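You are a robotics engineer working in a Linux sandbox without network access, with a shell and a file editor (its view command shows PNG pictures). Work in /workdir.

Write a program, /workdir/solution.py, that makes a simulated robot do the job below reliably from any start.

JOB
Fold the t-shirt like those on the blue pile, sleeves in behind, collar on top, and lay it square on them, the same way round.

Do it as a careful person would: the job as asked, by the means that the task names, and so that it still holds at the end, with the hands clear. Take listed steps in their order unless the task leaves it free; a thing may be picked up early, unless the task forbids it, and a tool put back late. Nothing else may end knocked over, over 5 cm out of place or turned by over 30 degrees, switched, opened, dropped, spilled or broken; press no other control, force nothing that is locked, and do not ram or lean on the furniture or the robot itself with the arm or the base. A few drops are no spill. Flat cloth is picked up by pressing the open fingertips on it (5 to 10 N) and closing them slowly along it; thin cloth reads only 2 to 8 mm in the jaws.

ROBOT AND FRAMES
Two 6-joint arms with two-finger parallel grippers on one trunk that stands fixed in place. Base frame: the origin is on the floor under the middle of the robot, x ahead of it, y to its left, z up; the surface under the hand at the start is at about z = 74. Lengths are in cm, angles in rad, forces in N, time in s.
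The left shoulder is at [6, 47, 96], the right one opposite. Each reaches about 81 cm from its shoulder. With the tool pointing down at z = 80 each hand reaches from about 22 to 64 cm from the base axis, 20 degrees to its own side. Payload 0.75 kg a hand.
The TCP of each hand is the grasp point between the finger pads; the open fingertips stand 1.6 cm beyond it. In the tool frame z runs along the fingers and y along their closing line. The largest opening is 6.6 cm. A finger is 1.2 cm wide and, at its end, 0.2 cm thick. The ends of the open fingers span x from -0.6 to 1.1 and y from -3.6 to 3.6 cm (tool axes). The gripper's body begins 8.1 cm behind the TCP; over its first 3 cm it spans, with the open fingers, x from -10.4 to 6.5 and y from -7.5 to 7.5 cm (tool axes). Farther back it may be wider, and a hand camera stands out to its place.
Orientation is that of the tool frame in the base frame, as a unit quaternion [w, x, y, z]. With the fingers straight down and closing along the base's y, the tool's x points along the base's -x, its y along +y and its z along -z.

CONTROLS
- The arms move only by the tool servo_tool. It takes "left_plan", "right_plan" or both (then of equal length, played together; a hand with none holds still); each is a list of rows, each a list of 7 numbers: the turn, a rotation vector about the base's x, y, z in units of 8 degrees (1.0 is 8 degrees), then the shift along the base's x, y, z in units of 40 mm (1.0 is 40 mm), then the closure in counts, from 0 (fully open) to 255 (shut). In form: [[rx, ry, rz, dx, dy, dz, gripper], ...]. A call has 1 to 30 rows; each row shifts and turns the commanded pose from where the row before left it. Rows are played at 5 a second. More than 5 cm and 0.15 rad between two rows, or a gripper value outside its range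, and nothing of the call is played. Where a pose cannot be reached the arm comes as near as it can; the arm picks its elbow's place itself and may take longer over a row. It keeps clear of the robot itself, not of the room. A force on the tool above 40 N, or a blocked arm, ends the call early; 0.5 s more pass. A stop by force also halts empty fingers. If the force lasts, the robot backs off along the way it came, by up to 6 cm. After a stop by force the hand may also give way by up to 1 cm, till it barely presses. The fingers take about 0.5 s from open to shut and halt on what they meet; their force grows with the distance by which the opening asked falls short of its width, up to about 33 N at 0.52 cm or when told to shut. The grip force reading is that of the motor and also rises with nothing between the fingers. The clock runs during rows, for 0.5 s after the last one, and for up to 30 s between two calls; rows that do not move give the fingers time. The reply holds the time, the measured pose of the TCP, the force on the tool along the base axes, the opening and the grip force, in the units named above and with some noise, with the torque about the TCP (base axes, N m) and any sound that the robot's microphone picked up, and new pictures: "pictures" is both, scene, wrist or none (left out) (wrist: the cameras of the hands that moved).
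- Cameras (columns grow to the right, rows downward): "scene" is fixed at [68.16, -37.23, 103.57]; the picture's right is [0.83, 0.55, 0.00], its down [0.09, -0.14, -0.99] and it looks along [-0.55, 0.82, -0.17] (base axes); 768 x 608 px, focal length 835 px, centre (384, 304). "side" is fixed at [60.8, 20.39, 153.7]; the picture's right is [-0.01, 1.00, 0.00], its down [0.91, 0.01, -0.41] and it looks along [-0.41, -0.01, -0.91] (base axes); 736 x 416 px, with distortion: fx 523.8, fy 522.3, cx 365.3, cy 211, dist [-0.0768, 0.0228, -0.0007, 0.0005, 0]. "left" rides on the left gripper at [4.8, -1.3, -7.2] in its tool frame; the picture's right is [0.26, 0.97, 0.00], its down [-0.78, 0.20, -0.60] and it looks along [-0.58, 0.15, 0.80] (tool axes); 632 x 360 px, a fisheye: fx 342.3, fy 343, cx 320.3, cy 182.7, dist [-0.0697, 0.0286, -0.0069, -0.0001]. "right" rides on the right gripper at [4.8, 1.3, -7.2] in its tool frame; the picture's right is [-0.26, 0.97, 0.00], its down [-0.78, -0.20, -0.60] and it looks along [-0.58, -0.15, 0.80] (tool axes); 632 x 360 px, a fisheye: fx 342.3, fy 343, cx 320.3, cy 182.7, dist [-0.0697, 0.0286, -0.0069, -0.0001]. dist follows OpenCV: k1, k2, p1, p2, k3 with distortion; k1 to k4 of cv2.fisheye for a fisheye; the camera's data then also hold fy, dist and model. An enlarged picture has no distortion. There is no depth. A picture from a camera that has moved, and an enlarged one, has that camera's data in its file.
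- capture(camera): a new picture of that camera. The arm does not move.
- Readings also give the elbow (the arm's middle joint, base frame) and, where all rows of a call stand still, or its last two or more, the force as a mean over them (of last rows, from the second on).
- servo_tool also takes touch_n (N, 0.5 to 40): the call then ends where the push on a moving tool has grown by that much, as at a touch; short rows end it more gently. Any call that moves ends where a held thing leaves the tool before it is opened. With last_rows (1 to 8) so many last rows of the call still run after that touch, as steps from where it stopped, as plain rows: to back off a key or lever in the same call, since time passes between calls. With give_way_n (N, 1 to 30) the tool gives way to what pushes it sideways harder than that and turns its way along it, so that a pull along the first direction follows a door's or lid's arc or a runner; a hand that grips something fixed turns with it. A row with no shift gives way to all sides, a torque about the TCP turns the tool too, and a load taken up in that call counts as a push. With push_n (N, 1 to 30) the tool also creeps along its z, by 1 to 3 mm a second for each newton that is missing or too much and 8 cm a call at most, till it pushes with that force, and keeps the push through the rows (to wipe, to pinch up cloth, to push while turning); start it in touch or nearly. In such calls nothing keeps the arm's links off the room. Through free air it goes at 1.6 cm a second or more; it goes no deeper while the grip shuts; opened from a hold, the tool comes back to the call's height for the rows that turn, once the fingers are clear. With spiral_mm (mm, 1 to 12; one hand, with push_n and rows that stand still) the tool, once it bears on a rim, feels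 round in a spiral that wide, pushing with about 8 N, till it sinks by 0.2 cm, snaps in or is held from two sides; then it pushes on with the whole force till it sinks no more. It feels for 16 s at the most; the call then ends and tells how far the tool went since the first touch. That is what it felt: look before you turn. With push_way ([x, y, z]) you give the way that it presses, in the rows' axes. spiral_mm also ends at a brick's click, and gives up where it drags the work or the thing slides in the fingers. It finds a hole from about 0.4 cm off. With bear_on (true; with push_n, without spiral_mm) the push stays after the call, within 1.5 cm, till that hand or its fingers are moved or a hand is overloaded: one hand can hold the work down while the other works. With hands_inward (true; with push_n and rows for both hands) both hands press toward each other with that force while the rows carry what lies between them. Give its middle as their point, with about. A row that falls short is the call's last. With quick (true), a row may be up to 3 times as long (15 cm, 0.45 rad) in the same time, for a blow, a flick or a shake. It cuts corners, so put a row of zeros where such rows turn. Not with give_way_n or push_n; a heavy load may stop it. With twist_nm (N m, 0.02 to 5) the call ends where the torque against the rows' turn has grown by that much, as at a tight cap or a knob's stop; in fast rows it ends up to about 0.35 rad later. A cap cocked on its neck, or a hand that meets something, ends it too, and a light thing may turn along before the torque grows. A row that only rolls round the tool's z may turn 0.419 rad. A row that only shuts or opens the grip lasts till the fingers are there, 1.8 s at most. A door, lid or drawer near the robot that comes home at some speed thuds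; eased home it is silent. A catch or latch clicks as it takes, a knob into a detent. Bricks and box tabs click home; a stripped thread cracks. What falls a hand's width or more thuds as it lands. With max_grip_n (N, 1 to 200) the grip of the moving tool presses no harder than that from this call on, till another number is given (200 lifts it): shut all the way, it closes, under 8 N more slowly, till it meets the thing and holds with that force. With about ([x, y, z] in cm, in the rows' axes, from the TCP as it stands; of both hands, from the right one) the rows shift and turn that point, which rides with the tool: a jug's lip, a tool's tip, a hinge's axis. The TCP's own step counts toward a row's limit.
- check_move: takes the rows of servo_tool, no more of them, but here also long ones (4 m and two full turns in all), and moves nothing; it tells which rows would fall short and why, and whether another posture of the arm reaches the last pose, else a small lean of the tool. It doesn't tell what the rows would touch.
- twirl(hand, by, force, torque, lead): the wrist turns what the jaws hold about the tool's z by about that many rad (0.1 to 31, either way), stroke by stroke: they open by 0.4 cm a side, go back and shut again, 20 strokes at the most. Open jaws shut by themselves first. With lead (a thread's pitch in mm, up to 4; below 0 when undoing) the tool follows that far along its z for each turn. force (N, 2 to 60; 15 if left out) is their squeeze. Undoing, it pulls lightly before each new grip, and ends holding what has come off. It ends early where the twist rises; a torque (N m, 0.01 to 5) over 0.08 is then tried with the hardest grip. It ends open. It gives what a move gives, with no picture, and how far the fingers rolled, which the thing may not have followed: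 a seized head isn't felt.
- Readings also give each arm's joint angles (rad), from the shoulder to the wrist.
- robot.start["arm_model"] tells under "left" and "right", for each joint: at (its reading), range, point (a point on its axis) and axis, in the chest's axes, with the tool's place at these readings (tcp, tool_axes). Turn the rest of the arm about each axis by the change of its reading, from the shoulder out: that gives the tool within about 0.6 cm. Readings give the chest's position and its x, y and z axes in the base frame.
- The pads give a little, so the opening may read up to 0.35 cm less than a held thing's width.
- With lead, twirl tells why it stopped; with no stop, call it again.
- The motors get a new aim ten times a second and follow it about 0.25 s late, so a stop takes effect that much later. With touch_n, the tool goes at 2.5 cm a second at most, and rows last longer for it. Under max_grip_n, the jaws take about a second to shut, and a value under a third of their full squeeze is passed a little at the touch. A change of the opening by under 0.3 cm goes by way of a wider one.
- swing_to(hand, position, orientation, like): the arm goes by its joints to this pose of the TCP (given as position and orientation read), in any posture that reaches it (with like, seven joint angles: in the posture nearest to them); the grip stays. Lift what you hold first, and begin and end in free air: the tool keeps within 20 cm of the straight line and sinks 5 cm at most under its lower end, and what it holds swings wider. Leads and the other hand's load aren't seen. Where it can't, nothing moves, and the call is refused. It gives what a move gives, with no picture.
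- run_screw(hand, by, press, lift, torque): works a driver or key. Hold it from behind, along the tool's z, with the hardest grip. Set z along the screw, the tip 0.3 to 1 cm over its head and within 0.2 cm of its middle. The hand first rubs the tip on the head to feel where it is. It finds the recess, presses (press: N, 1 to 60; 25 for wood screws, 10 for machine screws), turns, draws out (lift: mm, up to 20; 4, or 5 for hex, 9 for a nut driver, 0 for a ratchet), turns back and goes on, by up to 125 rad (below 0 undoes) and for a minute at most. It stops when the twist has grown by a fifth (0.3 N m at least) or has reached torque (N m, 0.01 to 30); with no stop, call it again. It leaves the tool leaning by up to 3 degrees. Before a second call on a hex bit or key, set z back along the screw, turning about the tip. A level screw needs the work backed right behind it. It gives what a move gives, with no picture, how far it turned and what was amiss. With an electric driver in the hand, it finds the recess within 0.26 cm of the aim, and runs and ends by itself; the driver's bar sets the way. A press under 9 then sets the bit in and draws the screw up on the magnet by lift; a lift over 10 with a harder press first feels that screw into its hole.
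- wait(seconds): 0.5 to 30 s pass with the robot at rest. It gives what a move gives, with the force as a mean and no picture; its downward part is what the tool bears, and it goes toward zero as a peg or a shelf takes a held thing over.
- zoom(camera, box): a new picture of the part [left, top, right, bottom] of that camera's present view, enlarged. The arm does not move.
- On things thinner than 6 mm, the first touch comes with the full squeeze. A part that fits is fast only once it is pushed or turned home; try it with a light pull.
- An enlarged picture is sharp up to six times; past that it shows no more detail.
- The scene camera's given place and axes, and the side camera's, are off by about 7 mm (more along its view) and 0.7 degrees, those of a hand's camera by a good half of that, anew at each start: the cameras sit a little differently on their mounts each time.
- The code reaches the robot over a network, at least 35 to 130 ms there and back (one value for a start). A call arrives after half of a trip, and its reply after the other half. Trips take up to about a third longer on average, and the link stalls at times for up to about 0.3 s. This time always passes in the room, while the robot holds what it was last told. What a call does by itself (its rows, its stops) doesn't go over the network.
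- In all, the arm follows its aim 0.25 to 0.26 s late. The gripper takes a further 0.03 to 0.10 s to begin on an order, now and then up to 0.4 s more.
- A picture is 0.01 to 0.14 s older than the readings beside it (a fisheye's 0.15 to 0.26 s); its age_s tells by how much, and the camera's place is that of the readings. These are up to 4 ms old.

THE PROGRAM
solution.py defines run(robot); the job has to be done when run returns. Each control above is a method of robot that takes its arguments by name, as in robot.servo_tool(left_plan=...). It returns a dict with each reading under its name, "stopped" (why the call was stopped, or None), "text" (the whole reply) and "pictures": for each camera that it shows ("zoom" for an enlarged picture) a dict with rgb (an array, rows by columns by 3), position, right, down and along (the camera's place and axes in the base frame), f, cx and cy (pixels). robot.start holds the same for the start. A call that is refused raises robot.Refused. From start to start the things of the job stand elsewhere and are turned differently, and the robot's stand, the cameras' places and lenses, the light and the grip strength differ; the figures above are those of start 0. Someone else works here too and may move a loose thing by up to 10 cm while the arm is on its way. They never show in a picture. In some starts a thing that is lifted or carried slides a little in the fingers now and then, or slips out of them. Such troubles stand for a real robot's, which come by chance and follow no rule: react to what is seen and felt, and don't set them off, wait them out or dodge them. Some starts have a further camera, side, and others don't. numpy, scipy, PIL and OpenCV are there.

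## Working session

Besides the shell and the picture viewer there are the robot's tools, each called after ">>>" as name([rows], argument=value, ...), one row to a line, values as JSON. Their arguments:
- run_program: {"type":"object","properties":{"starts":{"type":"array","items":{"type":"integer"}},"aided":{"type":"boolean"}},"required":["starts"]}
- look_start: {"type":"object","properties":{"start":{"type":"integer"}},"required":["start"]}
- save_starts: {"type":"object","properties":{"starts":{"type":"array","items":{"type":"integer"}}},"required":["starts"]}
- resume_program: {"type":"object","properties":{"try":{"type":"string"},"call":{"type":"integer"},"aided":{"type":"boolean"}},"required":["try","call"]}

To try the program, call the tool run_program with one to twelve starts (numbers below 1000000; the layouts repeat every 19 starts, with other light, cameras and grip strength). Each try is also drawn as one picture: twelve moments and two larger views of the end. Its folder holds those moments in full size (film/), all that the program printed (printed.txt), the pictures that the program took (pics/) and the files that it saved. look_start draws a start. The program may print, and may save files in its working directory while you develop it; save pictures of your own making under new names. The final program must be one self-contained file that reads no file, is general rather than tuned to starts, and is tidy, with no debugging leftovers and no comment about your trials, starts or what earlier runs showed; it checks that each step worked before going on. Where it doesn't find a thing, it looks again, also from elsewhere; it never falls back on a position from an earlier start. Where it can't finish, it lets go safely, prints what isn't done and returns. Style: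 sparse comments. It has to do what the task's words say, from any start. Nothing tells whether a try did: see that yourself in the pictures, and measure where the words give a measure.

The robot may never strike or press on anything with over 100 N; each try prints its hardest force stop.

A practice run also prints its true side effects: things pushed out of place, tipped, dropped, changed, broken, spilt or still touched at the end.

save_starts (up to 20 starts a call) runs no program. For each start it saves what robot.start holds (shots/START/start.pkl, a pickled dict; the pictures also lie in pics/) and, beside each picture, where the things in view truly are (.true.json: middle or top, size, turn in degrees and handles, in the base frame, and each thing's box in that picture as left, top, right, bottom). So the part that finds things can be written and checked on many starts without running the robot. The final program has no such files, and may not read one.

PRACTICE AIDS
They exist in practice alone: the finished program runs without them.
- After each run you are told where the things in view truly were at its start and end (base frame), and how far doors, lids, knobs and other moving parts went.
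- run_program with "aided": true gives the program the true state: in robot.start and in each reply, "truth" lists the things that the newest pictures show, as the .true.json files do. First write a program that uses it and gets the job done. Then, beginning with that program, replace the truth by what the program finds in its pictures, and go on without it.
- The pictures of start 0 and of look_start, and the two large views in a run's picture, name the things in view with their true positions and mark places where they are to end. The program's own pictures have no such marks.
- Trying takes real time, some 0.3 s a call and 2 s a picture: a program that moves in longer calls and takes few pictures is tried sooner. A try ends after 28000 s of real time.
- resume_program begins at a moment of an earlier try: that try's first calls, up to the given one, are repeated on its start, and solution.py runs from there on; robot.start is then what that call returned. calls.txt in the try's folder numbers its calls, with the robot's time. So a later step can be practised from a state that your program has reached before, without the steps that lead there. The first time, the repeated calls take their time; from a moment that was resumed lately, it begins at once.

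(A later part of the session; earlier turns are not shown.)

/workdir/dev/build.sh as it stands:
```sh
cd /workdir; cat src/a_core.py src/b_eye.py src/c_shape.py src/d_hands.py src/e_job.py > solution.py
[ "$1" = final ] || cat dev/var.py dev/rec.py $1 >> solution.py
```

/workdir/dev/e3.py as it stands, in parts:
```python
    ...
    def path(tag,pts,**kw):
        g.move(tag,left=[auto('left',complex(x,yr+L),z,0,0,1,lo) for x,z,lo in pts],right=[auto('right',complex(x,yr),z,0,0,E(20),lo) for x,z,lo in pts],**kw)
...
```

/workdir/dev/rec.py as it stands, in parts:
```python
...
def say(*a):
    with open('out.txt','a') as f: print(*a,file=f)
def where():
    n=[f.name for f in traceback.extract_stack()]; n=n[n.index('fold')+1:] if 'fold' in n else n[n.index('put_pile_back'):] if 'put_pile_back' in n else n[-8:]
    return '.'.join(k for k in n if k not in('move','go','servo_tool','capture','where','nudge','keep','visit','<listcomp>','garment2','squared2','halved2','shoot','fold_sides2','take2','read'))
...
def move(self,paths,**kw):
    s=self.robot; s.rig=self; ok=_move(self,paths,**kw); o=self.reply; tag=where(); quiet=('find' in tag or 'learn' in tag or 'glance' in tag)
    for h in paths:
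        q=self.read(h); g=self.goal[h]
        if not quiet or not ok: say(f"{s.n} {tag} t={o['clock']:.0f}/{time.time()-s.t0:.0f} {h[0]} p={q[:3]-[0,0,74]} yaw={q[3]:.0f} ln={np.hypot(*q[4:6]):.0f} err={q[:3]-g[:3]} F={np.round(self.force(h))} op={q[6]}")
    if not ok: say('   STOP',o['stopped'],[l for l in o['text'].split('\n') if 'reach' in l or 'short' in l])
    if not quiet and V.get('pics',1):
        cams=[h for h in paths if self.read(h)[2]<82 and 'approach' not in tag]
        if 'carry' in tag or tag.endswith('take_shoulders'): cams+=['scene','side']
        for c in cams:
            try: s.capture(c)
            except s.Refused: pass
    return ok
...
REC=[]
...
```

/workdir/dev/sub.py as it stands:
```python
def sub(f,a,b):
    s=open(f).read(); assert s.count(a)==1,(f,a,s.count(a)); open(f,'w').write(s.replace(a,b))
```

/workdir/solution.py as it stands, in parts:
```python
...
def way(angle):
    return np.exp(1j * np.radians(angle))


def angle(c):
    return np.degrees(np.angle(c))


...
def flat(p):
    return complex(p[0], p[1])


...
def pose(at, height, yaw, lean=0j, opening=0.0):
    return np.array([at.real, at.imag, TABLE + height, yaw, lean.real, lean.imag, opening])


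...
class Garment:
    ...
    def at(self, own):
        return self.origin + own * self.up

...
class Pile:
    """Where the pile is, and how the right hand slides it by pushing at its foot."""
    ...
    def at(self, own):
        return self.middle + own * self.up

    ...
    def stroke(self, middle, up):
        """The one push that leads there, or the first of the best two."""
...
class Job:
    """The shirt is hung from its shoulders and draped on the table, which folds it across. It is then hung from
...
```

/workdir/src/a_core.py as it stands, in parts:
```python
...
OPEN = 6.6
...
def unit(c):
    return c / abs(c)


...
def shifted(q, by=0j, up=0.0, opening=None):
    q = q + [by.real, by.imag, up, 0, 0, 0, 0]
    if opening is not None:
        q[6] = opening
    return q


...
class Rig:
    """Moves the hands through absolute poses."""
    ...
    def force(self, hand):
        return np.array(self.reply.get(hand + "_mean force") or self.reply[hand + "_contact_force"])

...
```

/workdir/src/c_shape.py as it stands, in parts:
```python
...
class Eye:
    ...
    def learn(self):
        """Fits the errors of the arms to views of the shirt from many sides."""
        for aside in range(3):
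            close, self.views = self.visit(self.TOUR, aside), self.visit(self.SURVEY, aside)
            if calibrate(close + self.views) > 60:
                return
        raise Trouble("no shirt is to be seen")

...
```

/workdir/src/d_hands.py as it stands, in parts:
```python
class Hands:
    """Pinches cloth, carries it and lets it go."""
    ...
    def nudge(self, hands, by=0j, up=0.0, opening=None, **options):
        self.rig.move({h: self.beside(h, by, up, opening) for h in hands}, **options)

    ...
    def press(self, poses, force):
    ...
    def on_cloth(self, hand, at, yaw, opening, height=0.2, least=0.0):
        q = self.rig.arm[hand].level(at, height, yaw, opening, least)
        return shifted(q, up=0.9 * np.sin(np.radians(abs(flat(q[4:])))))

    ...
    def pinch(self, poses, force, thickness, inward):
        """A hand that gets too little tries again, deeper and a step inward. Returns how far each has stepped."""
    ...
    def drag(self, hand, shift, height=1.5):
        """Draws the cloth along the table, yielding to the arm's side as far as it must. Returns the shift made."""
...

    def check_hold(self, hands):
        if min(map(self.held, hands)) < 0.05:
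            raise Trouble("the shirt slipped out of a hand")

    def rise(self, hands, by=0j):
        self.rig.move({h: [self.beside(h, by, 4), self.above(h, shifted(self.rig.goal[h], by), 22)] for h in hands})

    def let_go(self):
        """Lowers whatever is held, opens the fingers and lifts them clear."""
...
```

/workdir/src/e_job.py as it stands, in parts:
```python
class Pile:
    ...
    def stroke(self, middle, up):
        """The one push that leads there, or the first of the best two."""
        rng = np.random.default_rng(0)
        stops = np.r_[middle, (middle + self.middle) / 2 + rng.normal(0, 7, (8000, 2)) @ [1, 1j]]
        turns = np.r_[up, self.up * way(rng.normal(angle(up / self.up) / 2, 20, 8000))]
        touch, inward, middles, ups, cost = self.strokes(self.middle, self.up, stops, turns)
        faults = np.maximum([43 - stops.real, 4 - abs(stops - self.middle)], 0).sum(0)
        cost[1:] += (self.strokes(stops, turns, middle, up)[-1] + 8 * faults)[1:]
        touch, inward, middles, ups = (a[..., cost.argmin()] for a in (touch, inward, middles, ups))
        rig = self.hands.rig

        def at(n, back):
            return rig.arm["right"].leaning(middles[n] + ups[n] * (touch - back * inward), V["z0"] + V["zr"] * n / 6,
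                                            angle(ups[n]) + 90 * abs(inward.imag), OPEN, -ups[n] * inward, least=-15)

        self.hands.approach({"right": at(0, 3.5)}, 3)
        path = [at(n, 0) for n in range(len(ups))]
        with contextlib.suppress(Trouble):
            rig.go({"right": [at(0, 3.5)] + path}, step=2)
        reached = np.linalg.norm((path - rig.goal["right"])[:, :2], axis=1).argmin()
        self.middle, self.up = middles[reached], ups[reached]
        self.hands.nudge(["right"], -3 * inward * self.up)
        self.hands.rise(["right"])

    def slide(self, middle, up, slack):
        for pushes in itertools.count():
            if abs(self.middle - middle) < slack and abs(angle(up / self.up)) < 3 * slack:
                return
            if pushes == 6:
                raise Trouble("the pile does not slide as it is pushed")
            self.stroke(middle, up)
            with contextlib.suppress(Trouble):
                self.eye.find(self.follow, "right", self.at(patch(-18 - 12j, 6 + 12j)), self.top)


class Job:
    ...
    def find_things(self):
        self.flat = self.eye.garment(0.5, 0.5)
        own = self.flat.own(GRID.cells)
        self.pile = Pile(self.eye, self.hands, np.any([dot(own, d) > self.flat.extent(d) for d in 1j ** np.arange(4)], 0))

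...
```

View /tmp/packet.png

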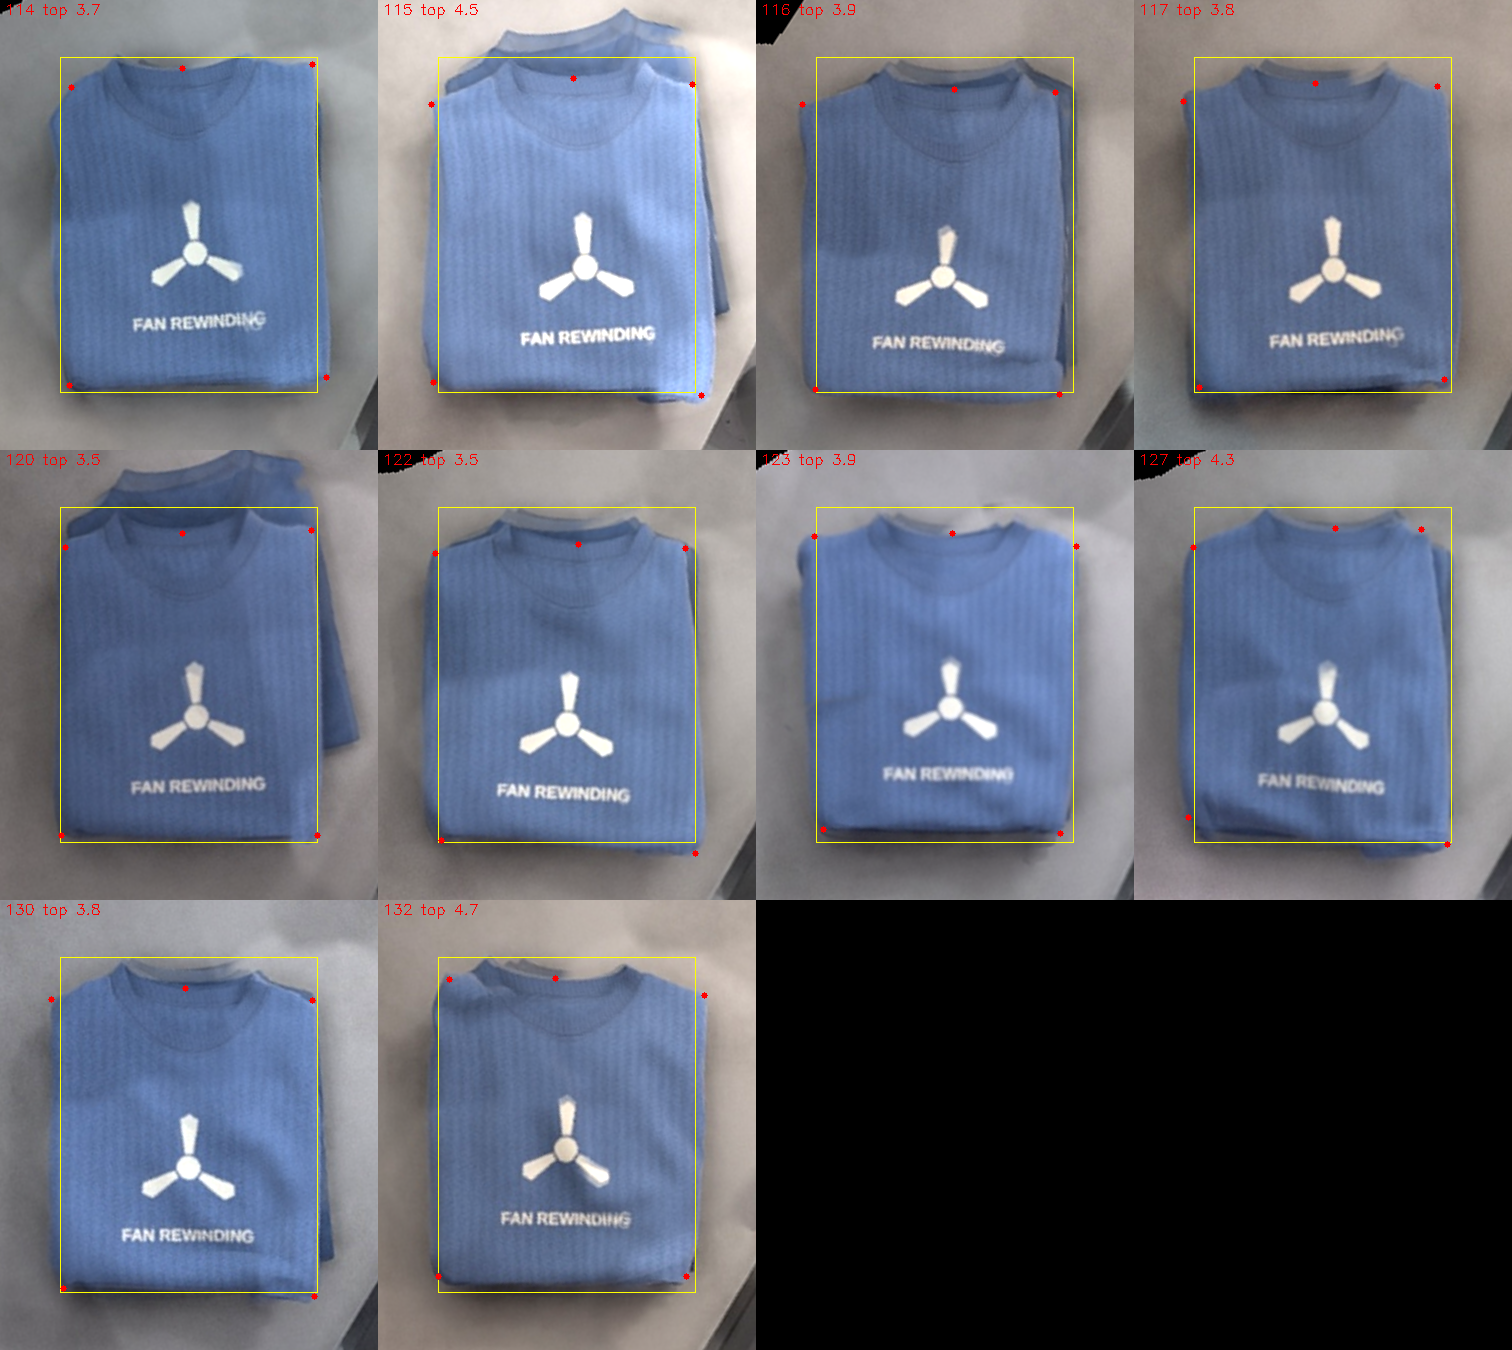

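```bash
cd /workdir && cat > dev/plan.py <<'EOF'
import sys,glob,re,numpy as np,types
sys.path.insert(0,'.')
import solution as S
from solution import *
homes={}
for d in glob.glob('runs/01[4-7]_*'):
    l=[l for l in open(d+'/out.txt') if l.startswith('    P1')][0]; c=eval(re.search(r'centre=(\S+)',l)[1]); homes[int(d.split('start')[1])%19]=(flat(c),float(re.search(r'yaw=(\S+)',l)[1])+90)
class H:
    def __init__(s): s.rig=s; s.arm={'right':s}; s.goal={}; s.foot=6-47j
    def leaning(s,at,z,yaw,*a,**k): return pose(at,z,yaw)
    def go(s,p,**k):
        p=np.atleast_2d(p['right']); s.goal['right']=p[-1]
        if len(p)>3: s.path=p[:,0]+1j*p[:,1]
    def read(s,h): return s.goal[h]
    def __getattr__(s,k): return lambda *a,**k:None
for k in sorted(homes):
    p=Pile.__new__(Pile); p.hands=H(); p.length,p.width=36.8,28.3; p.middle,p.up=homes[k][0],way(homes[k][1]); o=[]
    for goal in ((Job.DOCK,Job.DOCK_UP),(p.middle,p.up)):
        for n in range(5):
            if abs(p.middle-goal[0])<2 and abs(angle(p.up/goal[1]))<6: break
            m,u=p.middle,p.up; p.stroke(*goal); f=p.hands.path
            o.append('%.0fcm/%.0f° r%.0f y%.0f'%(abs(p.middle-m),angle(p.up/u),np.abs(f-6+47j).min(),p.at(-18.4+14.1j).imag))
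        o.append('|')
    print(k,homes[k],'  '.join(o))
EOF
sh dev/build.sh; python dev/plan.py; python - <<'EOF'
import glob,re,numpy as np
for R in (17,18):
  o=[]
  for d in sorted(glob.glob('/workdir/runs/0%d_*'%R)):
    L=open(d+'/out.txt').read().split('\n')
    for a,b in zip(L,L[1:]):
        if 'STOP stopped' in b and 'stroke' in a:
            p=list(map(float,re.search(r'p=\[(.*?)\]',a)[1].split())); o.append('%.0f/%.1f'%(np.hypot(p[0]-6,p[1]+47),p[2]))
  print(R,'r/z at stops',*sorted(o))
EOF
```

```text
0 ((46-41.9j), -13.0) 11cm/-47° r26 y-9  8cm/-2° r47 y-2  |  4cm/19° r35 y-6  14cm/30° r40 y-24  |
1 ((52.5-41.9j), -11.0) 7cm/-29° r32 y-13  12cm/-22° r42 y-2  |  12cm/31° r36 y-13  7cm/20° r44 y-25  |
2 ((50.6-40.5j), 9.0) 10cm/-59° r27 y-7  7cm/-12° r45 y-2  |  9cm/36° r31 y-11  9cm/35° r37 y-29  |
3 ((42.6-43.8j), -8.0) 8cm/-0° r35 y-19  12cm/-54° r25 y-2  |  5cm/9° r45 y-6  16cm/45° r35 y-27  |
4 ((46.6-41.7j), -1.0) 12cm/-58° r25 y-7  6cm/-3° r46 y-2  |  5cm/20° r36 y-6  13cm/41° r36 y-27  |
5 ((44.9-42j), -15.0) 13cm/-45° r27 y-7  6cm/-2° r46 y-2  |  4cm/19° r35 y-5  15cm/28° r40 y-24  |
6 ((53.3-45.5j), -6.0) 7cm/-34° r32 y-16  15cm/-22° r43 y-2  |  11cm/33° r35 y-13  12cm/23° r43 y-30  |
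7 ((49-45.6j), -12.0) 10cm/-37° r30 y-13  12cm/-13° r43 y-2  |  8cm/24° r37 y-9  14cm/26° r41 y-28  |
8 ((44.1-43j), -14.0) 15cm/-41° r28 y-6  5cm/-7° r42 y-2  |  5cm/7° r47 y-6  15cm/41° r37 y-25  |
9 ((45.3-43.4j), 20.0) 19cm/-82° r25 y-2  |  5cm/12° r42 y-6  15cm/70° r26 y-36  |
10 ((40.2-42.9j), 0.0) 9cm/-13° r26 y-17  11cm/-49° r24 y-2  |  5cm/18° r37 y-6  17cm/44° r35 y-29  |
11 ((46.3-41.8j), 1.0) 14cm/-58° r27 y-5  4cm/-5° r45 y-2  |  5cm/12° r42 y-6  13cm/51° r33 y-28  |
12 ((47-46.3j), -1.0) 18cm/-51° r30 y-6  5cm/-10° r43 y-2  |  4cm/15° r38 y-5  18cm/46° r34 y-32  |
13 ((45.2-43.3j), -1.0) 8cm/-9° r36 y-19  12cm/-52° r25 y-2  |  6cm/10° r45 y-7  14cm/51° r33 y-29  |
14 ((46.8-45.5j), -2.0) 17cm/-50° r30 y-5  5cm/-10° r43 y-2  |  7cm/11° r45 y-8  15cm/49° r33 y-31  |
15 ((41.7-46.9j), 6.0) 12cm/-12° r31 y-19  11cm/-56° r24 y-2  |  7cm/7° r47 y-8  18cm/61° r29 y-35  |
16 ((51.6-43.5j), 4.0) 9cm/-50° r28 y-12  11cm/-16° r44 y-2  |  7cm/29° r33 y-9  12cm/37° r37 y-31  |
17 ((43.5-45.7j), 13.0) 8cm/-12° r31 y-24  14cm/-63° r25 y-2  |  4cm/12° r42 y-6  18cm/63° r28 y-36  |
18 ((43.3-40.7j), 2.0) 17cm/-64° r25 y-2  |  4cm/7° r46 y-5  14cm/57° r32 y-27  |
17 r/z at stops 25/1.7 25/1.8 25/1.9 25/2.2 26/1.4 26/1.5 26/1.8 27/1.5 28/1.4 28/1.5 29/1.6 29/1.6 29/1.7 29/2.3 30/1.4 60/0.3 64/0.5
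18 r/z at stops 21/0.0 21/0.3 21/0.3 21/0.3 21/0.4 21/0.4 22/0.0 22/0.2 22/0.3 22/0.4 22/0.5 22/0.5 22/0.5 23/0.6 24/0.1 24/0.3 24/0.3 24/0.4 25/0.4 25/0.5 26/0.3 26/0.4 26/0.6 27/1.6 28/0.4 28/0.5 29/0.4 29/0.5 29/0.6 30/0.3 30/0.4 30/1.9 30/2.0 31/0.5 31/0.5 38/0.5 38/0.5 39/0.5 43/0.4 45/0.4 46/0.4 46/0.4 47/0.4
```

```bash
cd /workdir && python - <<'EOF'
import sys; sys.path.insert(0,'dev')
from sub import sub
s=open('src/e_job.py').read()
a=s.index('        rig = self.hands.rig\n'); b=s.index('    def slide(')
s=s[:a]+'''        arm = self.hands.rig.arm["right"]

        def at(n, back=0.0):
            return arm.leaning(middles[n] + ups[n] * (touch - back * inward), 0, angle(ups[n]) + 90 * abs(inward.imag),
                               OPEN, -ups[n] * inward, least=-15)

        reached = self.hands.glide("right", at(0, 3.5), [at(n) for n in range(len(ups))])
        self.middle, self.up = middles[reached], ups[reached]
        self.hands.nudge(["right"], -3 * inward * self.up, 1.5)
        self.hands.rise(["right"])

'''+s[b:]
open('src/e_job.py','w').write(s)
sub('src/e_job.py','''            if abs(self.middle - middle) < slack and abs(angle(up / self.up)) < 3 * slack:
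                return
            if pushes == 6:
''','''            if max(abs(self.middle - middle), abs(angle(up / self.up)) / 3) < max(slack, pushes / 2):
                return
            if pushes == 8:
''')
sub('src/d_hands.py','''    def check_hold(self, hands):''','''    def glide(self, hand, start, path):
        """The fingertips feel for the table and then follow the path just over it. Returns how far they came."""
        self.press({hand: shifted(start, up=0.7)}, 6)
        floor = self.rig.read(hand)[2] - start[2]
        lift = floor - 0.2
        for n, q in enumerate(path):
            self.rig.move({hand: shifted(q, up=lift)}, step=2)
            gap = self.rig.read(hand)[2] - q[2] - floor
            if self.rig.reply["stopped"] or gap > 1.2:
                break
            lift += 0.7 * (0.4 - gap)
        return n

    def check_hold(self, hands):''')
sub('dev/plan.py','    def read(s,h)','''    def glide(s,h,a,p):
        p=np.array([a]+p); s.path=p[:,0]+1j*p[:,1]; return 6
    def read(s,h)''')
sub('dev/rec.py',"and 'approach' not in tag]","and 'approach' not in tag and 'glide' not in tag]")
EOF
cat >> dev/rec.py <<'EOF'
_gl=Hands.glide
def glide(self,hand,start,path):
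    rig=self.rig; o=[]; mv=Rig.move
    def move(s,paths,**kw):
        ok=mv(s,paths,**kw); o.append((where(),s.read(hand)[2],s.force(hand),ok)); return ok
    Rig.move=move
    try: n=_gl(self,hand,start,path)
    finally: Rig.move=mv
    pr=[k for k in o if 'press' in k[0] and 'approach' not in k[0]]; fl=pr[-1][1]-start[2]; g=[k for k in o if 'press' not in k[0]]
    say('GLIDE r%.0f floor %.1f(%d,%.0fN%s)'%(min(abs(flat(q)-rig.arm[hand].foot) for q in path),fl,len(pr),pr[-1][2][2],'' if all(k[3] for k in pr) else '!'),'gap',','.join('%.0f'%(10*(k[1]-q[2]-fl))+'!'*(not k[3]) for k,q in zip(g,path)),'F%.0f'%max(np.linalg.norm(k[2]) for k in g)); return n
Hands.glide=glide
_st=Pile.stroke; _fo=Pile.follow
def stroke(self,*a):
    m,u=self.middle,self.up; _st(self,*a); self.plan=(m,u,self.middle,self.up)
def follow(self):
    _fo(self)
    if getattr(self,'plan',0):
        m,u,m2,u2=self.plan; s=REC[0].seen; self.plan=0
        say('PLAN %.0f/%.0f'%(abs(m2-m),angle(u2/u)),'miss',np.round((self.middle-m2)/unit(m2-m+1e-9),1),'%.0f'%angle(self.up/u2),*(('shear %.1f/%.0f'%(abs(flat(s['P1']['centre'])-flat(s['P0']['centre'])),s['P1']['yaw']-s['P0']['yaw']),) if 'P0' in s else ()))
Pile.stroke=stroke; Pile.follow=follow
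EOF
cat > dev/exp_push.py <<'EOF'


def fold(self):
    self.eye.learn(); self.find_things(); home=self.pile.middle,self.pile.up
    at=self.flat.at(12); self.hands.pinch({'left':self.hands.on_cloth('left',at,-50,5)},7,0.18,{'left':0j})
    self.hands.drag('left',45+35j-at,8); self.hands.let_go()
    for z in range(3):
        with contextlib.suppress(Trouble): self.pile.slide(self.DOCK,self.DOCK_UP,2.5)
        with contextlib.suppress(Trouble): self.pile.slide(*home,2)
Job.fold=fold
EOF
cat > dev/gl.sh <<'EOF'
cd /workdir; for d in runs/$(printf %03d $1)_*; do echo "== ${d#*start}"; grep 'GLIDE\|PLAN' $d/out.txt | awk '/GLIDE/{printf "%s ",$0; next}{print}' | sed 's/GLIDE //;s/PLAN //;s/floor //;s/ gap / /;s/ shear / s/;s/ miss / /' | grep "$2"; done
EOF
sh dev/build.sh dev/dry.py; timeout 550 python dev/fake.py 16_97 | tail; grep GLIDE /tmp/f/out.txt;  sh dev/build.sh "dev/dry.py dev/exp_push.py"; timeout 550 python dev/fake.py 16_97 | tail; sh dev/build.sh dev/exp_push.py
```

```text
16_97 214.40000000000003 7.074096918106079
GLIDE r27 floor -0.4(2,4N) gap -2,2,3,4,4,4,4 F6
GLIDE r43 floor -0.7(3,7N) gap -2,2,3,4,4,4,4 F9
GLIDE r32 floor -0.7(3,7N) gap -2,2,3,4,4,4,4 F9
GLIDE r38 floor -0.8(3,7N) gap -2,2,3,4,4,4,4 F10
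16_97 301.2000000000003 10.26423978805542
```

>>> run_program(starts=[96,104,117,129,115,120,124,131], aided=true)

```text
start 96: the program ran to its end; ended at 383 s after 346 calls; force stops 0; side effects: none; picture: runs/019_start96/film.png
truly, at the start (base frame, cm): blue work t-shirt middle [51.6, 13.3, 74.7], its own corners (two of the hem, then the upper outer ends) [[51.1, 23.9, 76.7], [31.9, 39.3, 74.2], [46.3, 3.5, 77.1], [66.1, -4.6, 76.2]], the middle of its top edge [51.7, -16.8, 74.2], 67% lying open
truly, at the end (base frame, cm): blue work t-shirt middle [47.8, 27.8, 76.2], its own corners (two of the hem, then the upper outer ends) [[49.7, 29.1, 75.8], [32.6, 45.0, 74.2], [39.3, 31.5, 75.2], [48.9, 22.0, 76.0]], the middle of its top edge [47.4, 25.0, 77.4], 32% lying open; folded blue t-shirt middle [51.7, -42.8, 76.9], turned -100.0 degrees; folded blue t-shirt middle [52.1, -43.4, 74.9], turned -101.0 degrees
truly, parts that move: mailer left inner wall turns from 90 (shut) to 0 (open) degrees: -0 at the start, -0 to -0 on the way, -0 at the end; mailer left outer wall turns from 90 (shut) to 0 (open) degrees: -0 at the start, -0 to -0 on the way, -0 at the end; mailer left front ear turns from 90 (shut) to 0 (open) degrees: -0 at the start, -0 to -0 on the way, -0 at the end; mailer left lid wing turns from 90 (shut) to 0 (open) degrees: 0 at the start, 0 to 0 on the way, 0 at the end; mailer left wall top turns from 90 (shut) to 0 (open) degrees: -0 at the start, -0 to -0 on the way, -0 at the end; mailer left back ear turns from 90 (shut) to 0 (open) degrees: 0 at the start, 0 to 0 on the way, 0 at the end

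start 104: the program ran to its end; ended at 483 s after 389 calls; force stops 5, the hardest at 60 N; side effects: none; picture: runs/019_start104/film.png
truly, at the start (base frame, cm): blue work t-shirt middle [47.0, 15.9, 74.7], its own corners (two of the hem, then the upper outer ends) [[48.0, 26.6, 76.7], [31.4, 44.6, 74.2], [40.3, 7.1, 77.1], [58.6, -3.9, 76.2]], the middle of its top edge [42.7, -13.8, 74.2], 68% lying open
truly, at the end (base frame, cm): blue work t-shirt middle [45.9, 29.6, 76.2], its own corners (two of the hem, then the upper outer ends) [[47.0, 30.9, 74.9], [31.6, 46.4, 74.2], [38.1, 37.2, 77.6], [46.3, 24.6, 76.0]], the middle of its top edge [43.9, 26.9, 76.4], 30% lying open; folded blue t-shirt middle [45.2, -43.7, 76.9], turned -74.0 degrees; folded blue t-shirt middle [44.3, -44.9, 74.9], turned -71.0 degrees
truly, parts that move: mailer left inner wall turns from 90 (shut) to 0 (open) degrees: -0 at the start, -0 to -0 on the way, -0 at the end; mailer left wall top turns from 90 (shut) to 0 (open) degrees: -0 at the start, -0 to -0 on the way, -0 at the end; mailer left outer wall turns from 90 (shut) to 0 (open) degrees: -0 at the start, -0 to -0 on the way, -0 at the end; mailer left front ear turns from 90 (shut) to 0 (open) degrees: -0 at the start, -0 to -0 on the way, -0 at the end; mailer back wall turns from 90 (shut) to 0 (open) degrees: -0 at the start, -0 to -0 on the way, -0 at the end; mailer lid turns from 90 (shut) to 0 (open) degrees: -0 at the start, -0 to -0 on the way, -0 at the end; mailer left back ear turns from 90 (shut) to 0 (open) degrees: 0 at the start, 0 to 0 on the way, 0 at the end; mailer left lid wing turns from 90 (shut) to 0 (open) degrees: 0 at the start, 0 to 0 on the way, 0 at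 the end

start 117: the program ran to its end; ended at 17 s after 24 calls; force stops 0; side effects: none; picture: runs/019_start117/film.png
truly, at the start (base frame, cm): blue work t-shirt middle [51.9, 12.0, 74.7], its own corners (two of the hem, then the upper outer ends) [[50.5, 22.6, 76.7], [30.2, 36.4, 74.2], [47.4, 1.9, 77.1], [67.8, -4.5, 76.2]], the middle of its top edge [54.6, -17.9, 74.2], 67% lying open
truly, at the end (base frame, cm): blue work t-shirt middle [51.9, 12.0, 74.7], its own corners (two of the hem, then the upper outer ends) [[50.5, 22.6, 76.7], [30.2, 36.4, 74.2], [47.4, 1.9, 77.1], [67.8, -4.5, 76.2]], the middle of its top edge [54.6, -17.9, 74.2], 67% lying open; folded blue t-shirt middle [42.6, -43.8, 76.9], turned -98.0 degrees
Not done: folding the shirt onto the pile; a place that is needed lies out of reach.

start 129: the program ran to its end; ended at 427 s after 369 calls; force stops 0; side effects: none; picture: runs/019_start129/film.png
truly, at the start (base frame, cm): blue work t-shirt middle [47.8, 13.0, 74.7], its own corners (two of the hem, then the upper outer ends) [[46.4, 23.6, 76.7], [25.9, 37.2, 74.2], [43.4, 2.8, 77.1], [63.8, -3.5, 76.2]], the middle of its top edge [50.6, -16.9, 74.2], 67% lying open
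truly, at the end (base frame, cm): blue work t-shirt middle [45.4, 28.2, 76.1], its own corners (two of the hem, then the upper outer ends) [[44.4, 31.5, 76.1], [25.2, 40.8, 74.2], [34.1, 30.4, 77.8], [49.0, 24.2, 75.7]], the middle of its top edge [48.5, 25.6, 79.5], 30% lying open
truly, parts that move: mailer left inner wall turns from 90 (shut) to 0 (open) degrees: -0 at the start, -0 to -0 on the way, -0 at the end; mailer left wall top turns from 90 (shut) to 0 (open) degrees: -0 at the start, -0 to -0 on the way, -0 at the end; mailer left outer wall turns from 90 (shut) to 0 (open) degrees: -0 at the start, -0 to -0 on the way, -0 at the end; mailer left front ear turns from 90 (shut) to 0 (open) degrees: -0 at the start, -0 to -0 on the way, -0 at the end; mailer left back ear turns from 90 (shut) to 0 (open) degrees: 0 at the start, 0 to 0 on the way, 0 at the end; mailer left lid wing turns from 90 (shut) to 0 (open) degrees: 0 at the start, 0 to 0 on the way, 0 at the end; mailer back wall turns from 90 (shut) to 0 (open) degrees: -0 at the start, -0 to -0 on the way, -0 at the end; mailer front wall turns from 90 (shut) to 0 (open) degrees: 0 at the start, 0 to 0 on the way, 0 at the end

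start 115: the program ran to its end; ended at 376 s after 353 calls; force stops 0; side effects: none; picture: runs/019_start115/film.png
truly, at the start (base frame, cm): blue work t-shirt middle [51.6, 13.2, 74.7], its own corners (two of the hem, then the upper outer ends) [[51.1, 23.9, 76.7], [31.9, 39.3, 74.2], [46.3, 3.5, 77.1], [66.1, -4.6, 76.2]], the middle of its top edge [51.7, -16.8, 74.2], 67% lying open
truly, at the end (base frame, cm): blue work t-shirt middle [47.7, 27.0, 76.0], its own corners (two of the hem, then the upper outer ends) [[50.1, 28.5, 75.4], [31.7, 41.6, 74.2], [39.7, 30.6, 75.7], [49.0, 21.1, 76.7]], the middle of its top edge [47.3, 25.8, 77.7], 31% lying open; folded blue t-shirt middle [51.2, -42.3, 76.9], turned -99.0 degrees; folded blue t-shirt middle [51.9, -43.0, 74.9], turned -100.0 degrees
truly, parts that move: mailer left inner wall turns from 90 (shut) to 0 (open) degrees: -0 at the start, -0 to -0 on the way, -0 at the end; mailer left wall top turns from 90 (shut) to 0 (open) degrees: -0 at the start, -0 to -0 on the way, -0 at the end; mailer left outer wall turns from 90 (shut) to 0 (open) degrees: -0 at the start, -0 to -0 on the way, -0 at the end; mailer left front ear turns from 90 (shut) to 0 (open) degrees: -0 at the start, -0 to -0 on the way, -0 at the end; mailer left lid wing turns from 90 (shut) to 0 (open) degrees: 0 at the start, 0 to 0 on the way, 0 at the end; mailer left back ear turns from 90 (shut) to 0 (open) degrees: 0 at the start, 0 to 0 on the way, 0 at the end

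start 120: the program ran to its end; ended at 547 s after 510 calls; force stops 7, the hardest at 53 N; side effects: none; picture: runs/019_start120/film.png
truly, at the start (base frame, cm): blue work t-shirt middle [50.5, 10.0, 74.7], its own corners (two of the hem, then the upper outer ends) [[50.5, 20.7, 76.7], [32.2, 37.0, 74.2], [44.7, 0.5, 77.1], [64.0, -8.6, 76.2]], the middle of its top edge [49.1, -20.0, 74.2], 67% lying open
truly, at the end (base frame, cm): blue work t-shirt middle [46.6, 29.7, 76.1], its own corners (two of the hem, then the upper outer ends) [[48.4, 34.0, 75.9], [35.3, 49.5, 74.2], [39.1, 33.6, 77.2], [47.5, 25.0, 75.9]], the middle of its top edge [43.1, 25.2, 76.9], 30% lying open; folded blue t-shirt middle [53.4, -45.6, 76.9], turned -98.0 degrees
truly, parts that move: mailer left inner wall turns from 90 (shut) to 0 (open) degrees: -0 at the start, -0 to -0 on the way, -0 at the end; mailer left wall top turns from 90 (shut) to 0 (open) degrees: -0 at the start, -0 to -0 on the way, -0 at the end; mailer left outer wall turns from 90 (shut) to 0 (open) degrees: -0 at the start, -0 to -0 on the way, -0 at the end; mailer left back ear turns from 90 (shut) to 0 (open) degrees: 0 at the start, 0 to 0 on the way, 0 at the end; mailer left front ear turns from 90 (shut) to 0 (open) degrees: -0 at the start, -0 to -0 on the way, -0 at the end; mailer left lid wing turns from 90 (shut) to 0 (open) degrees: 0 at the start, 0 to 0 on the way, 0 at the end; mailer lid turns from 90 (shut) to 0 (open) degrees: -0 at the start, -0 to -0 on the way, -0 at the end

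start 124: the program ran to its end; ended at 316 s after 276 calls; force stops 1, the hardest at 40 N; side effects: none; picture: runs/019_start124/film.png
truly, at the start (base frame, cm): blue work t-shirt middle [44.3, 10.7, 74.7], its own corners (two of the hem, then the upper outer ends) [[43.9, 21.4, 76.7], [25.1, 37.2, 74.2], [38.8, 1.1, 77.1], [58.4, -7.3, 76.2]], the middle of its top edge [43.9, -19.3, 74.2], 67% lying open
truly, at the end (base frame, cm): blue work t-shirt middle [43.8, 26.9, 76.0], its own corners (two of the hem, then the upper outer ends) [[44.1, 29.0, 75.8], [25.1, 39.7, 74.2], [40.9, 27.9, 76.1], [47.5, 22.3, 76.1]], the middle of its top edge [44.0, 25.2, 80.4], 30% lying open; folded blue t-shirt middle [39.9, -44.2, 76.9], turned -93.0 degrees
truly, parts that move: mailer left inner wall turns from 90 (shut) to 0 (open) degrees: -0 at the start, -0 to -0 on the way, -0 at the end; mailer left wall top turns from 90 (shut) to 0 (open) degrees: -0 at the start, -0 to -0 on the way, -0 at the end; mailer left outer wall turns from 90 (shut) to 0 (open) degrees: -0 at the start, -0 to -0 on the way, -0 at the end; mailer left front ear turns from 90 (shut) to 0 (open) degrees: -0 at the start, -0 to -0 on the way, -0 at the end; mailer left back ear turns from 90 (shut) to 0 (open) degrees: 0 at the start, 0 to 0 on the way, 0 at the end; mailer left lid wing turns from 90 (shut) to 0 (open) degrees: 0 at the start, 0 to 0 on the way, 0 at the end; mailer front wall turns from 90 (shut) to 0 (open) degrees: 0 at the start, 0 to 0 on the way, 0 at the end; mailer back wall turns from 90 (shut) to 0 (open) degrees: -0 at the start, -0 to -0 on the way, -0 at the end

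start 131: the program ran to its end; ended at 367 s after 291 calls; force stops 0; side effects: none; picture: runs/019_start131/film.png
truly, at the start (base frame, cm): blue work t-shirt middle [47.7, 14.4, 74.7], its own corners (two of the hem, then the upper outer ends) [[49.4, 25.0, 76.7], [33.9, 44.1, 74.2], [40.4, 6.0, 77.1], [58.1, -6.0, 76.2]], the middle of its top edge [41.5, -15.0, 74.2], 67% lying open
truly, at the end (base frame, cm): blue work t-shirt middle [46.7, 27.1, 75.9], its own corners (two of the hem, then the upper outer ends) [[49.1, 27.9, 75.6], [33.9, 44.9, 74.2], [39.0, 31.0, 74.8], [47.9, 21.3, 77.4]], the middle of its top edge [42.7, 26.1, 76.1], 31% lying open
truly, parts that move: mailer left inner wall turns from 90 (shut) to 0 (open) degrees: -0 at the start, -0 to -0 on the way, -0 at the end; mailer left wall top turns from 90 (shut) to 0 (open) degrees: -0 at the start, -0 to -0 on the way, -0 at the end; mailer left outer wall turns from 90 (shut) to 0 (open) degrees: -0 at the start, -0 to -0 on the way, -0 at the end; mailer left back ear turns from 90 (shut) to 0 (open) degrees: 0 at the start, 0 to 0 on the way, 0 at the end; mailer left lid wing turns from 90 (shut) to 0 (open) degrees: 0 at the start, 0 to 0 on the way, 0 at the end; mailer left front ear turns from 90 (shut) to 0 (open) degrees: -0 at the start, -0 to -0 on the way, -0 at the end; mailer back wall turns from 90 (shut) to 0 (open) degrees: -0 at the start, -0 to -0 on the way, -0 at the end; mailer lid turns from 90 (shut) to 0 (open) degrees: -0 at the start, -0 to -0 on the way, -0 at the end
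```

```bash
cd /workdir; sh dev/gl.sh 19 '^r2\|^r3[01]\|!'; grep -c GLIDE runs/019*/out.txt | tr '\n' ' '
```

```text
== 104
r25 0.7(1,13N) 0,3,6,9,10! F8 13/-55 (-3.3-0.7j) 13 s0.2/1
r24 0.4(1,26N) 5,6,6,6,4,4,2 F5 8/-37 (-0.2-1j) 2 s1.4/2
r26 0.2(2,10N) 1,5,5,4,4,6,6 F12 16/72 (2.9-1.3j) 1 s0.4/3
r24 1.8(4,2N!) -4,-2,1,3,5,7,7 F13 5/1 (-0.9-0.6j) 1 s2.9/3
r26 0.7(1,11N) -0,-1,0,5,5,7,6! F16 20/-82 (-5.2-0.8j) 13 s3.3/0
r31 0.1(3,35N!) 1! F6 0/-0 (-0.1-0.3j) -1 s1.6/-4
r26 0.2(2,12N) 0,5,4,4,3,5,5 F13 15/68 (2.4-1.1j) -2 s0.7/-1
r24 2.3(4,4N!) -3,-0,1,3,5,8,8 F32 5/2 (-1.9-0.4j) 1 s3.1/1
r26 0.8(1,13N) 0,-1,-1,4,7,8,7! F16 20/-83 (-5.1-0.8j) 11 s3.6/-2
r26 0.3(2,8N) 0,5,4,4,4,3,2 F18 15/68 (2.5-0j) -8 s0.8/-4
== 115
== 117
== 120
r31 0.0(2,36N) -0! F6 0/-0 (0.1+0j) 1 s1.6/1
r31 -0.0(2,28N) 7,6,5,5,6,3,3 F10 4/-3 (-0.8+0.3j) -1 s1.7/0
r25 -0.1(2,16N) 5,8,6,4,3,4,4 F7 5/-1 (-0.2-0.9j) 1 s0.8/2
r23 -0.1(2,29N) 6,9,5,5,4,3,2 F21 6/5 (-0.2-0.4j) -2 s0.9/2
r32 -0.0(4,34N!) 1! F6 0/-0 (0.1+0j) 1 s1.7/-1
r32 0.1(2,32N) -0! F26 0/-0 (-0.1-0j) -1 s1.7/-1
r32 0.0(2,32N) 0! F10 0/-0 (0.1+0j) 1 s1.7/-1
r27 -0.1(2,31N) 7,6,4,4,6,3,3 F7 4/-3 (0.2-0.8j) 1 s1.0/1
r25 -0.0(4,4N!) 0,2,4,5,5,4,4 F11 3/2 (0.2-0.3j) -1 s1.7/1
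== 124
r25 -0.2(2,10N) 2,4,4,4,4,4,2 F6 9/-16 (-0.6+1.8j) -1 s0.1/3
r23 -0.1(2,32N) 2,5,4,5,4,4,2 F5 12/-45 (-1.1-1.4j) 1 s1.5/2
r30 -0.3(2,10N) 0,1,3,4,5,6,5 F9 5/17 (1.8+0.3j) 2 s0.3/3
r27 -0.2(3,13N) 1,4,5,5,4,4,4 F6 10/-14 (-0.6+1.7j) -1 s0.4/2
r23 -0.2(2,27N) 4,4,3,6,5,3,3 F5 13/-49 (-1.6-1.3j) -1 s1.6/0
r28 -0.3(3,10N) 0,0,3,4,6,5,7 F9 6/24 (2-0.3j) 2 s0.8/2
r29 -0.1(2,10N) 2,3,4,4,4,4,5 F7 2/-2 (-0.6+0.3j) -1 s0.5/1
r26 -0.2(2,17N) 2,4,5,4,4,4,5 F6 9/-12 (-1.1+1.6j) -1 s0.8/1
r23 -0.2(2,29N) 6,4,3,6,5,3! F5 11/-40 (-2.1-0.9j) 2 s1.9/-1
r30 -0.3(2,16N) 6,5,4,4,4,5,3 F5 4/-5 (-1.4+0j) -2 s1.9/0
r31 -0.3(3,11N) -1,-1,-0,3,7,9,8 F15 16/58 (3.5-2.5j) -2 s0.9/0
== 129
r23 -0.0(2,22N) 5,5,4,3,5,4,3 F5 6/-20 (-0+1.4j) 1 s0.2/3
r23 -0.0(2,32N) 5,6,5,5,3,3,3 F8 11/-39 -0.2j 1 s1.3/1
r29 0.1(2,5N) -2,-3,-2,10,16 F13 17/42 (1.5-0.9j) -2 s1.6/3
r25 -0.1(2,8N) 0,2,4,5,6,5,5 F7 8/23 (2-1.4j) 4 s1.7/4
r30 -0.0(2,11N) 1,3,5,4,4,5,3 F6 10/-11 (-0.5+1.9j) 1 s0.6/1
r23 -0.0(2,27N) 4,4,4,6,5,4,3 F5 14/-58 (-1.3-1.3j) -1 s1.5/0
r31 -0.1(2,6N) -1,-1,-0,2,8,14 F13 15/50 (1+0.7j) -2 s0.4/1
r26 -0.1(2,9N) 0,2,4,4,5,5,4 F7 5/15 (1.5-0.4j) 1 s0.9/1
r24 0.0(2,18N) 1,4,3,3,6,6,4 F5 15/-61 (-1.1-1.2j) -1 s1.5/0
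r30 -0.1(2,8N) -1,-1,-0,0,9,14 F12 15/51 (1.2+0.7j) -4 s0.5/0
r25 -0.1(2,16N) 1,2,3,4,4,5,5 F6 5/16 (1.5-0.5j) -1 s1.0/0
== 131
r25 0.0(2,12N) 1,3,6,7,5,5,4 F8 22/-75 (-1.3-1.9j) 1 s1.6/2
r27 0.1(2,9N) -0,-3,-4,7,13 F10 14/49 (0.8-0.6j) -2 s0.7/3
r27 -0.3(3,12N) 1,1,3,5,5,5,5 F8 8/22 (0.8-0.4j) 2 s1.0/3
r29 0.0(2,14N) 1,2,4,5,4,5,5 F7 10/-20 (0.6+1.5j) 1 s1.0/2
r23 0.1(2,32N) 3,5,4,6,5,4,2 F6 12/-56 (0.1-0.8j) -1 s1.7/1
r26 0.1(3,9N) -1,4,-3,0,10,16 F16 19/63 (0.6-1j) -4 s0.4/4
r25 -0.2(2,10N) 1,3,4,5,6,5,5 F7 6/17 (1.4-0.2j) 2 s1.0/3
r31 0.0(2,12N) 1,2,2,4,5,5,4 F7 8/-12 (0.4+1.7j) 1 s0.9/1
r23 0.1(2,30N) 2,4,5,5,5,4,3 F6 14/-64 (-0.2-0.4j) -1 s2.1/0
r26 0.1(2,8N) -1,3,-3,1,12,16 F15 18/63 (0.7-1.1j) -4 s1.4/3
r24 -0.3(3,13N) 1,2,4,5,5,4,5 F6 6/17 (1.6+0.2j) 2 s1.9/3
== 96
r31 0.3(2,18N) 0,1,3,5,5,4,4 F8 8/-33 (-0.5-1.1j) 1 s0.4/1
runs/019_start104/out.txt:22 runs/019_start115/out.txt:17 runs/019_start117/out.txt:0 runs/019_start120/out.txt:27 runs/019_start124/out.txt:13 runs/019_start129/out.txt:19 runs/019_start131/out.txt:14 runs/019_start96/out.txt:17 
```

```bash
cd /workdir && cat > dev/touch.py <<'EOF'
import glob,re,sys,numpy as np
# fingertip at stroke end in the frame of the true bottom shirt
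out={}
for d in sorted(glob.glob('runs/%03d_*'%int(sys.argv[1]))):
    tip=None; P=None
    for l in open(d+'/out.txt'):
        if re.search(r'glide.move t=|glide t=',l): p=list(map(float,re.search(r'p=\[(.*?)\]',l)[1].split())); tip=complex(*p[:2]); P=None
        if l.startswith('    P0') and tip is not None and P is None:
            c=eval(re.search(r'centre=(\S+)',l)[1]); P=complex(*c[:2]); u=np.exp(1j*np.radians(float(re.search(r'yaw=(\S+)',l)[1])+90)); o=(tip-P)/u
            k=('collar' if o.real>0 else 'bottom') if abs(o.real)/18.6>abs(o.imag)/14.3 else ('left' if o.imag>0 else 'right')
            out.setdefault(k,[]).append(o); tip=None
for k,v in out.items():
    v=sorted(v,key=lambda o:o.imag if k in('collar','bottom') else o.real)[::max(1,len(v)//22)]; print(k,' '.join('(%.1f,%.1f)'%(o.real,o.imag) for o in v))
EOF
grep -m3 'glide' runs/019_start96/out.txt | cut -c1-80;  grep -m12 'glide' runs/019_start96/out.txt | tail -2| cut -c1-80; python dev/touch.py 19; sh dev/gl.sh 19 '^r[456]' | head -32
```

```text
38 slide.stroke.stroke.glide.glide.press.approach t=43/349 r p=[ 36.9 -56.4  24.
39 slide.stroke.stroke.glide.glide.press.approach t=45/351 r p=[ 39.8 -57.4   4.
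40 slide.stroke.stroke.glide.glide.press.settle t=46/353 r p=[ 40.3 -57.6   0.5]
48 slide.stroke.stroke.glide.glide t=54/371 r p=[ 37.5 -40.    0.8] yaw=43 ln=16
56 slide.stroke.stroke.glide.glide.press.approach t=63/388 r p=[ 61.3 -53.1  24.
right (-10.8,-14.0) (-10.3,-15.3) (-10.2,-13.8) (-10.0,-14.7) (-9.9,-14.7) (-9.8,-13.7) (-9.6,-14.7) (-9.5,-14.2) (-9.2,-13.8) (-8.8,-14.0) (-7.7,-13.9) (-6.6,-14.3) (-5.9,-15.0) (-5.8,-14.9) (-5.7,-14.4) (-5.2,-14.5) (-5.0,-14.5) (-3.7,-14.7) (-1.9,-14.0) (-1.7,-15.3) (-0.3,-14.9) (4.0,-13.4) (7.4,-13.8)
collar (18.6,-10.5) (19.6,-7.4) (19.4,-7.4) (19.5,-7.4) (19.5,-7.4) (19.6,-7.0) (19.4,-6.9) (18.2,-6.8) (19.5,-5.9) (18.7,-5.8) (16.1,-5.4) (19.2,-5.3) (19.5,-5.2) (16.0,-4.6) (19.0,-4.5) (19.4,-3.3) (19.4,-0.5)
bottom (-19.0,-9.9) (-16.7,-6.4) (-19.0,-6.3) (-18.8,-6.0) (-19.1,-5.9) (-18.9,-5.7) (-19.0,-5.6) (-17.5,-5.4) (-19.1,-5.4) (-14.2,-4.6) (-19.9,-4.5) (-19.7,-4.5) (-19.4,-4.3) (-14.9,-4.1) (-19.4,-4.1) (-19.0,-4.0) (-19.4,-3.9) (-18.9,-3.3) (-20.4,-3.1) (-19.2,-3.1) (-19.8,-2.7) (-17.0,-2.7) (-19.4,-2.5) (-19.4,-2.4) (-19.1,-1.5) (-19.1,0.8) (-19.0,0.8) (-19.0,2.8) (-19.2,2.9) (-19.2,4.0)
left (-13.2,15.4) (-12.4,15.3) (-12.3,15.0) (-12.1,14.2) (-12.0,14.2) (-11.9,14.4) (-11.7,13.7) (-11.7,14.3) (-11.6,14.0) (-11.6,15.5) (-11.4,13.4) (-11.4,15.2) (-11.2,14.2) (-11.2,15.2) (-11.2,14.4) (-11.2,15.5) (-11.1,14.3) (-11.0,13.9) (-10.9,14.9) (-10.9,15.0) (-10.9,13.9) (-10.7,14.1) (-9.9,15.5) (-9.7,15.7) (-8.2,15.6) (-8.1,15.5) (-8.0,13.0) (-7.9,15.4) (-7.0,15.3) (-3.6,14.0) (-2.5,14.6) (6.9,14.5)
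== 104
r45 0.5(1,6N) -0,0,0,1,3,5,5 F9 3/-6 (1.4+0.1j) 1 s1.4/1
r47 0.8(1,8N) -1,-1,-1,-1,-1,-0,1 F17 4/-0 (-1-0.4j) 1 s3.1/3
r44 0.6(1,9N) 0,0,-0,-0,-1,-0,2 F11 5/-4 (1.4+0.3j) -1 s2.4/2
r47 0.8(1,9N) -1,-1,-1,-1,-0,-0,2 F17 4/2 (-0.9-0.2j) -1 s2.7/2
r47 0.6(1,8N) -1,-0,-0,-0,0,1,1 F15 4/-3 (1.8-0.9j) -2 s1.6/-4
r42 0.7(1,7N) -1,-1,-0,0,0,3,4 F15 5/-8 (1.8+0.2j) -1 s1.5/-6
r40 0.7(1,9N) -0,-0,-0,-0,1,5,5 F15 4/1 (-1.4+0.3j) -5 s0.9/-4
r50 0.7(1,6N) -0,1,1,3,5,5,4 F15 5/13 (-0.6+0.7j) -5 s1.5/-3
== 115
r44 -0.3(3,6N) 0,4,2,2,2,3,3 F15 13/-23 (3.5+1.6j) 4 s1.4/1
r53 0.0(2,6N) -0,-0,0,0,0,1,5 F12 4/-2 (-0.1+0.6j) 2 s1.3/1
r44 -0.1(2,9N) 1,-0,-0,-1,1,4,4 F16 9/20 (1.1-0.6j) 1 s0.9/1
r43 -0.3(2,6N) 1,2,2,2,3,3,3 F17 13/-21 (3.2+1.6j) 1 s0.9/-1
r52 0.1(2,8N) -0,-0,-0,-0,0,3,3 F14 4/-0 (0.3+0.5j) 2 s0.9/-1
r43 -0.1(3,3N) -0,-1,-1,-0,2,5,8 F15 8/22 (0.9-0.4j) 1 s0.9/1
r43 -0.3(3,9N) 2,2,2,3,2,3,3 F19 13/-21 (2.5+1.5j) 2 s0.7/0
r48 0.1(2,12N) -0,-0,0,0,0,1,2 F12 6/-4 -0.8j 1 s0.9/0
r47 -0.0(2,9N) 0,0,0,1,1,1,3 F14 3/1 (2.9+0.9j) -2 s0.9/0
r49 0.0(2,9N) -0,-0,0,0,1,1,3 F12 3/2 (0.2-0.1j) -1 s0.8/0
r45 0.2(4,4N) -3,-3,-3,1,5,5,5 F15 9/23 (0.8-1.1j) 2 s1.0/1
== 117
== 120
r43 0.9(2,7N) -3,-8,-1,4,6,6,7 F13 16/-24 (3.3+3.3j) 5 s1.6/1
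r53 -0.0(2,5N) 0,0,0,1,2,3,3 F12 3/-2 (0.2-0.1j) -1 s1.4/0
r41 -0.0(2,6N) -0,7,-1,-1,3,6,4 F15 11/29 (1.7-1.6j) 2 s0.9/2
r61 1.6(1,12N) -9,9,-0,7,6,8,8 F15 4/-1 (3.7+1j) -2 s3.6/1
r43 0.5(3,4N) -4,-4,5,6,11,13 F14 15/-17 (1.1+2.5j) 1 s1.7/-1
r45 0.2(1,10N) -2,6,-3,-1,5,8,10 F13 15/20 (0.7-1.4j) 2 s1.1/3
r44 -0.2(3,8N) 1,2,2,3,3,4,4 F13 15/-21 (2.3+2.4j) 1 s1.1/1
r45 -0.0(2,12N) 1,1,1,1,2,5,6 F10 6/-1 (0.2-0.8j) -1 s1.0/0
r46 0.1(2,8N) 0,0,1,2,3,4,4 F10 5/1 (2.1+1.3j) -2 s1.1/0
```

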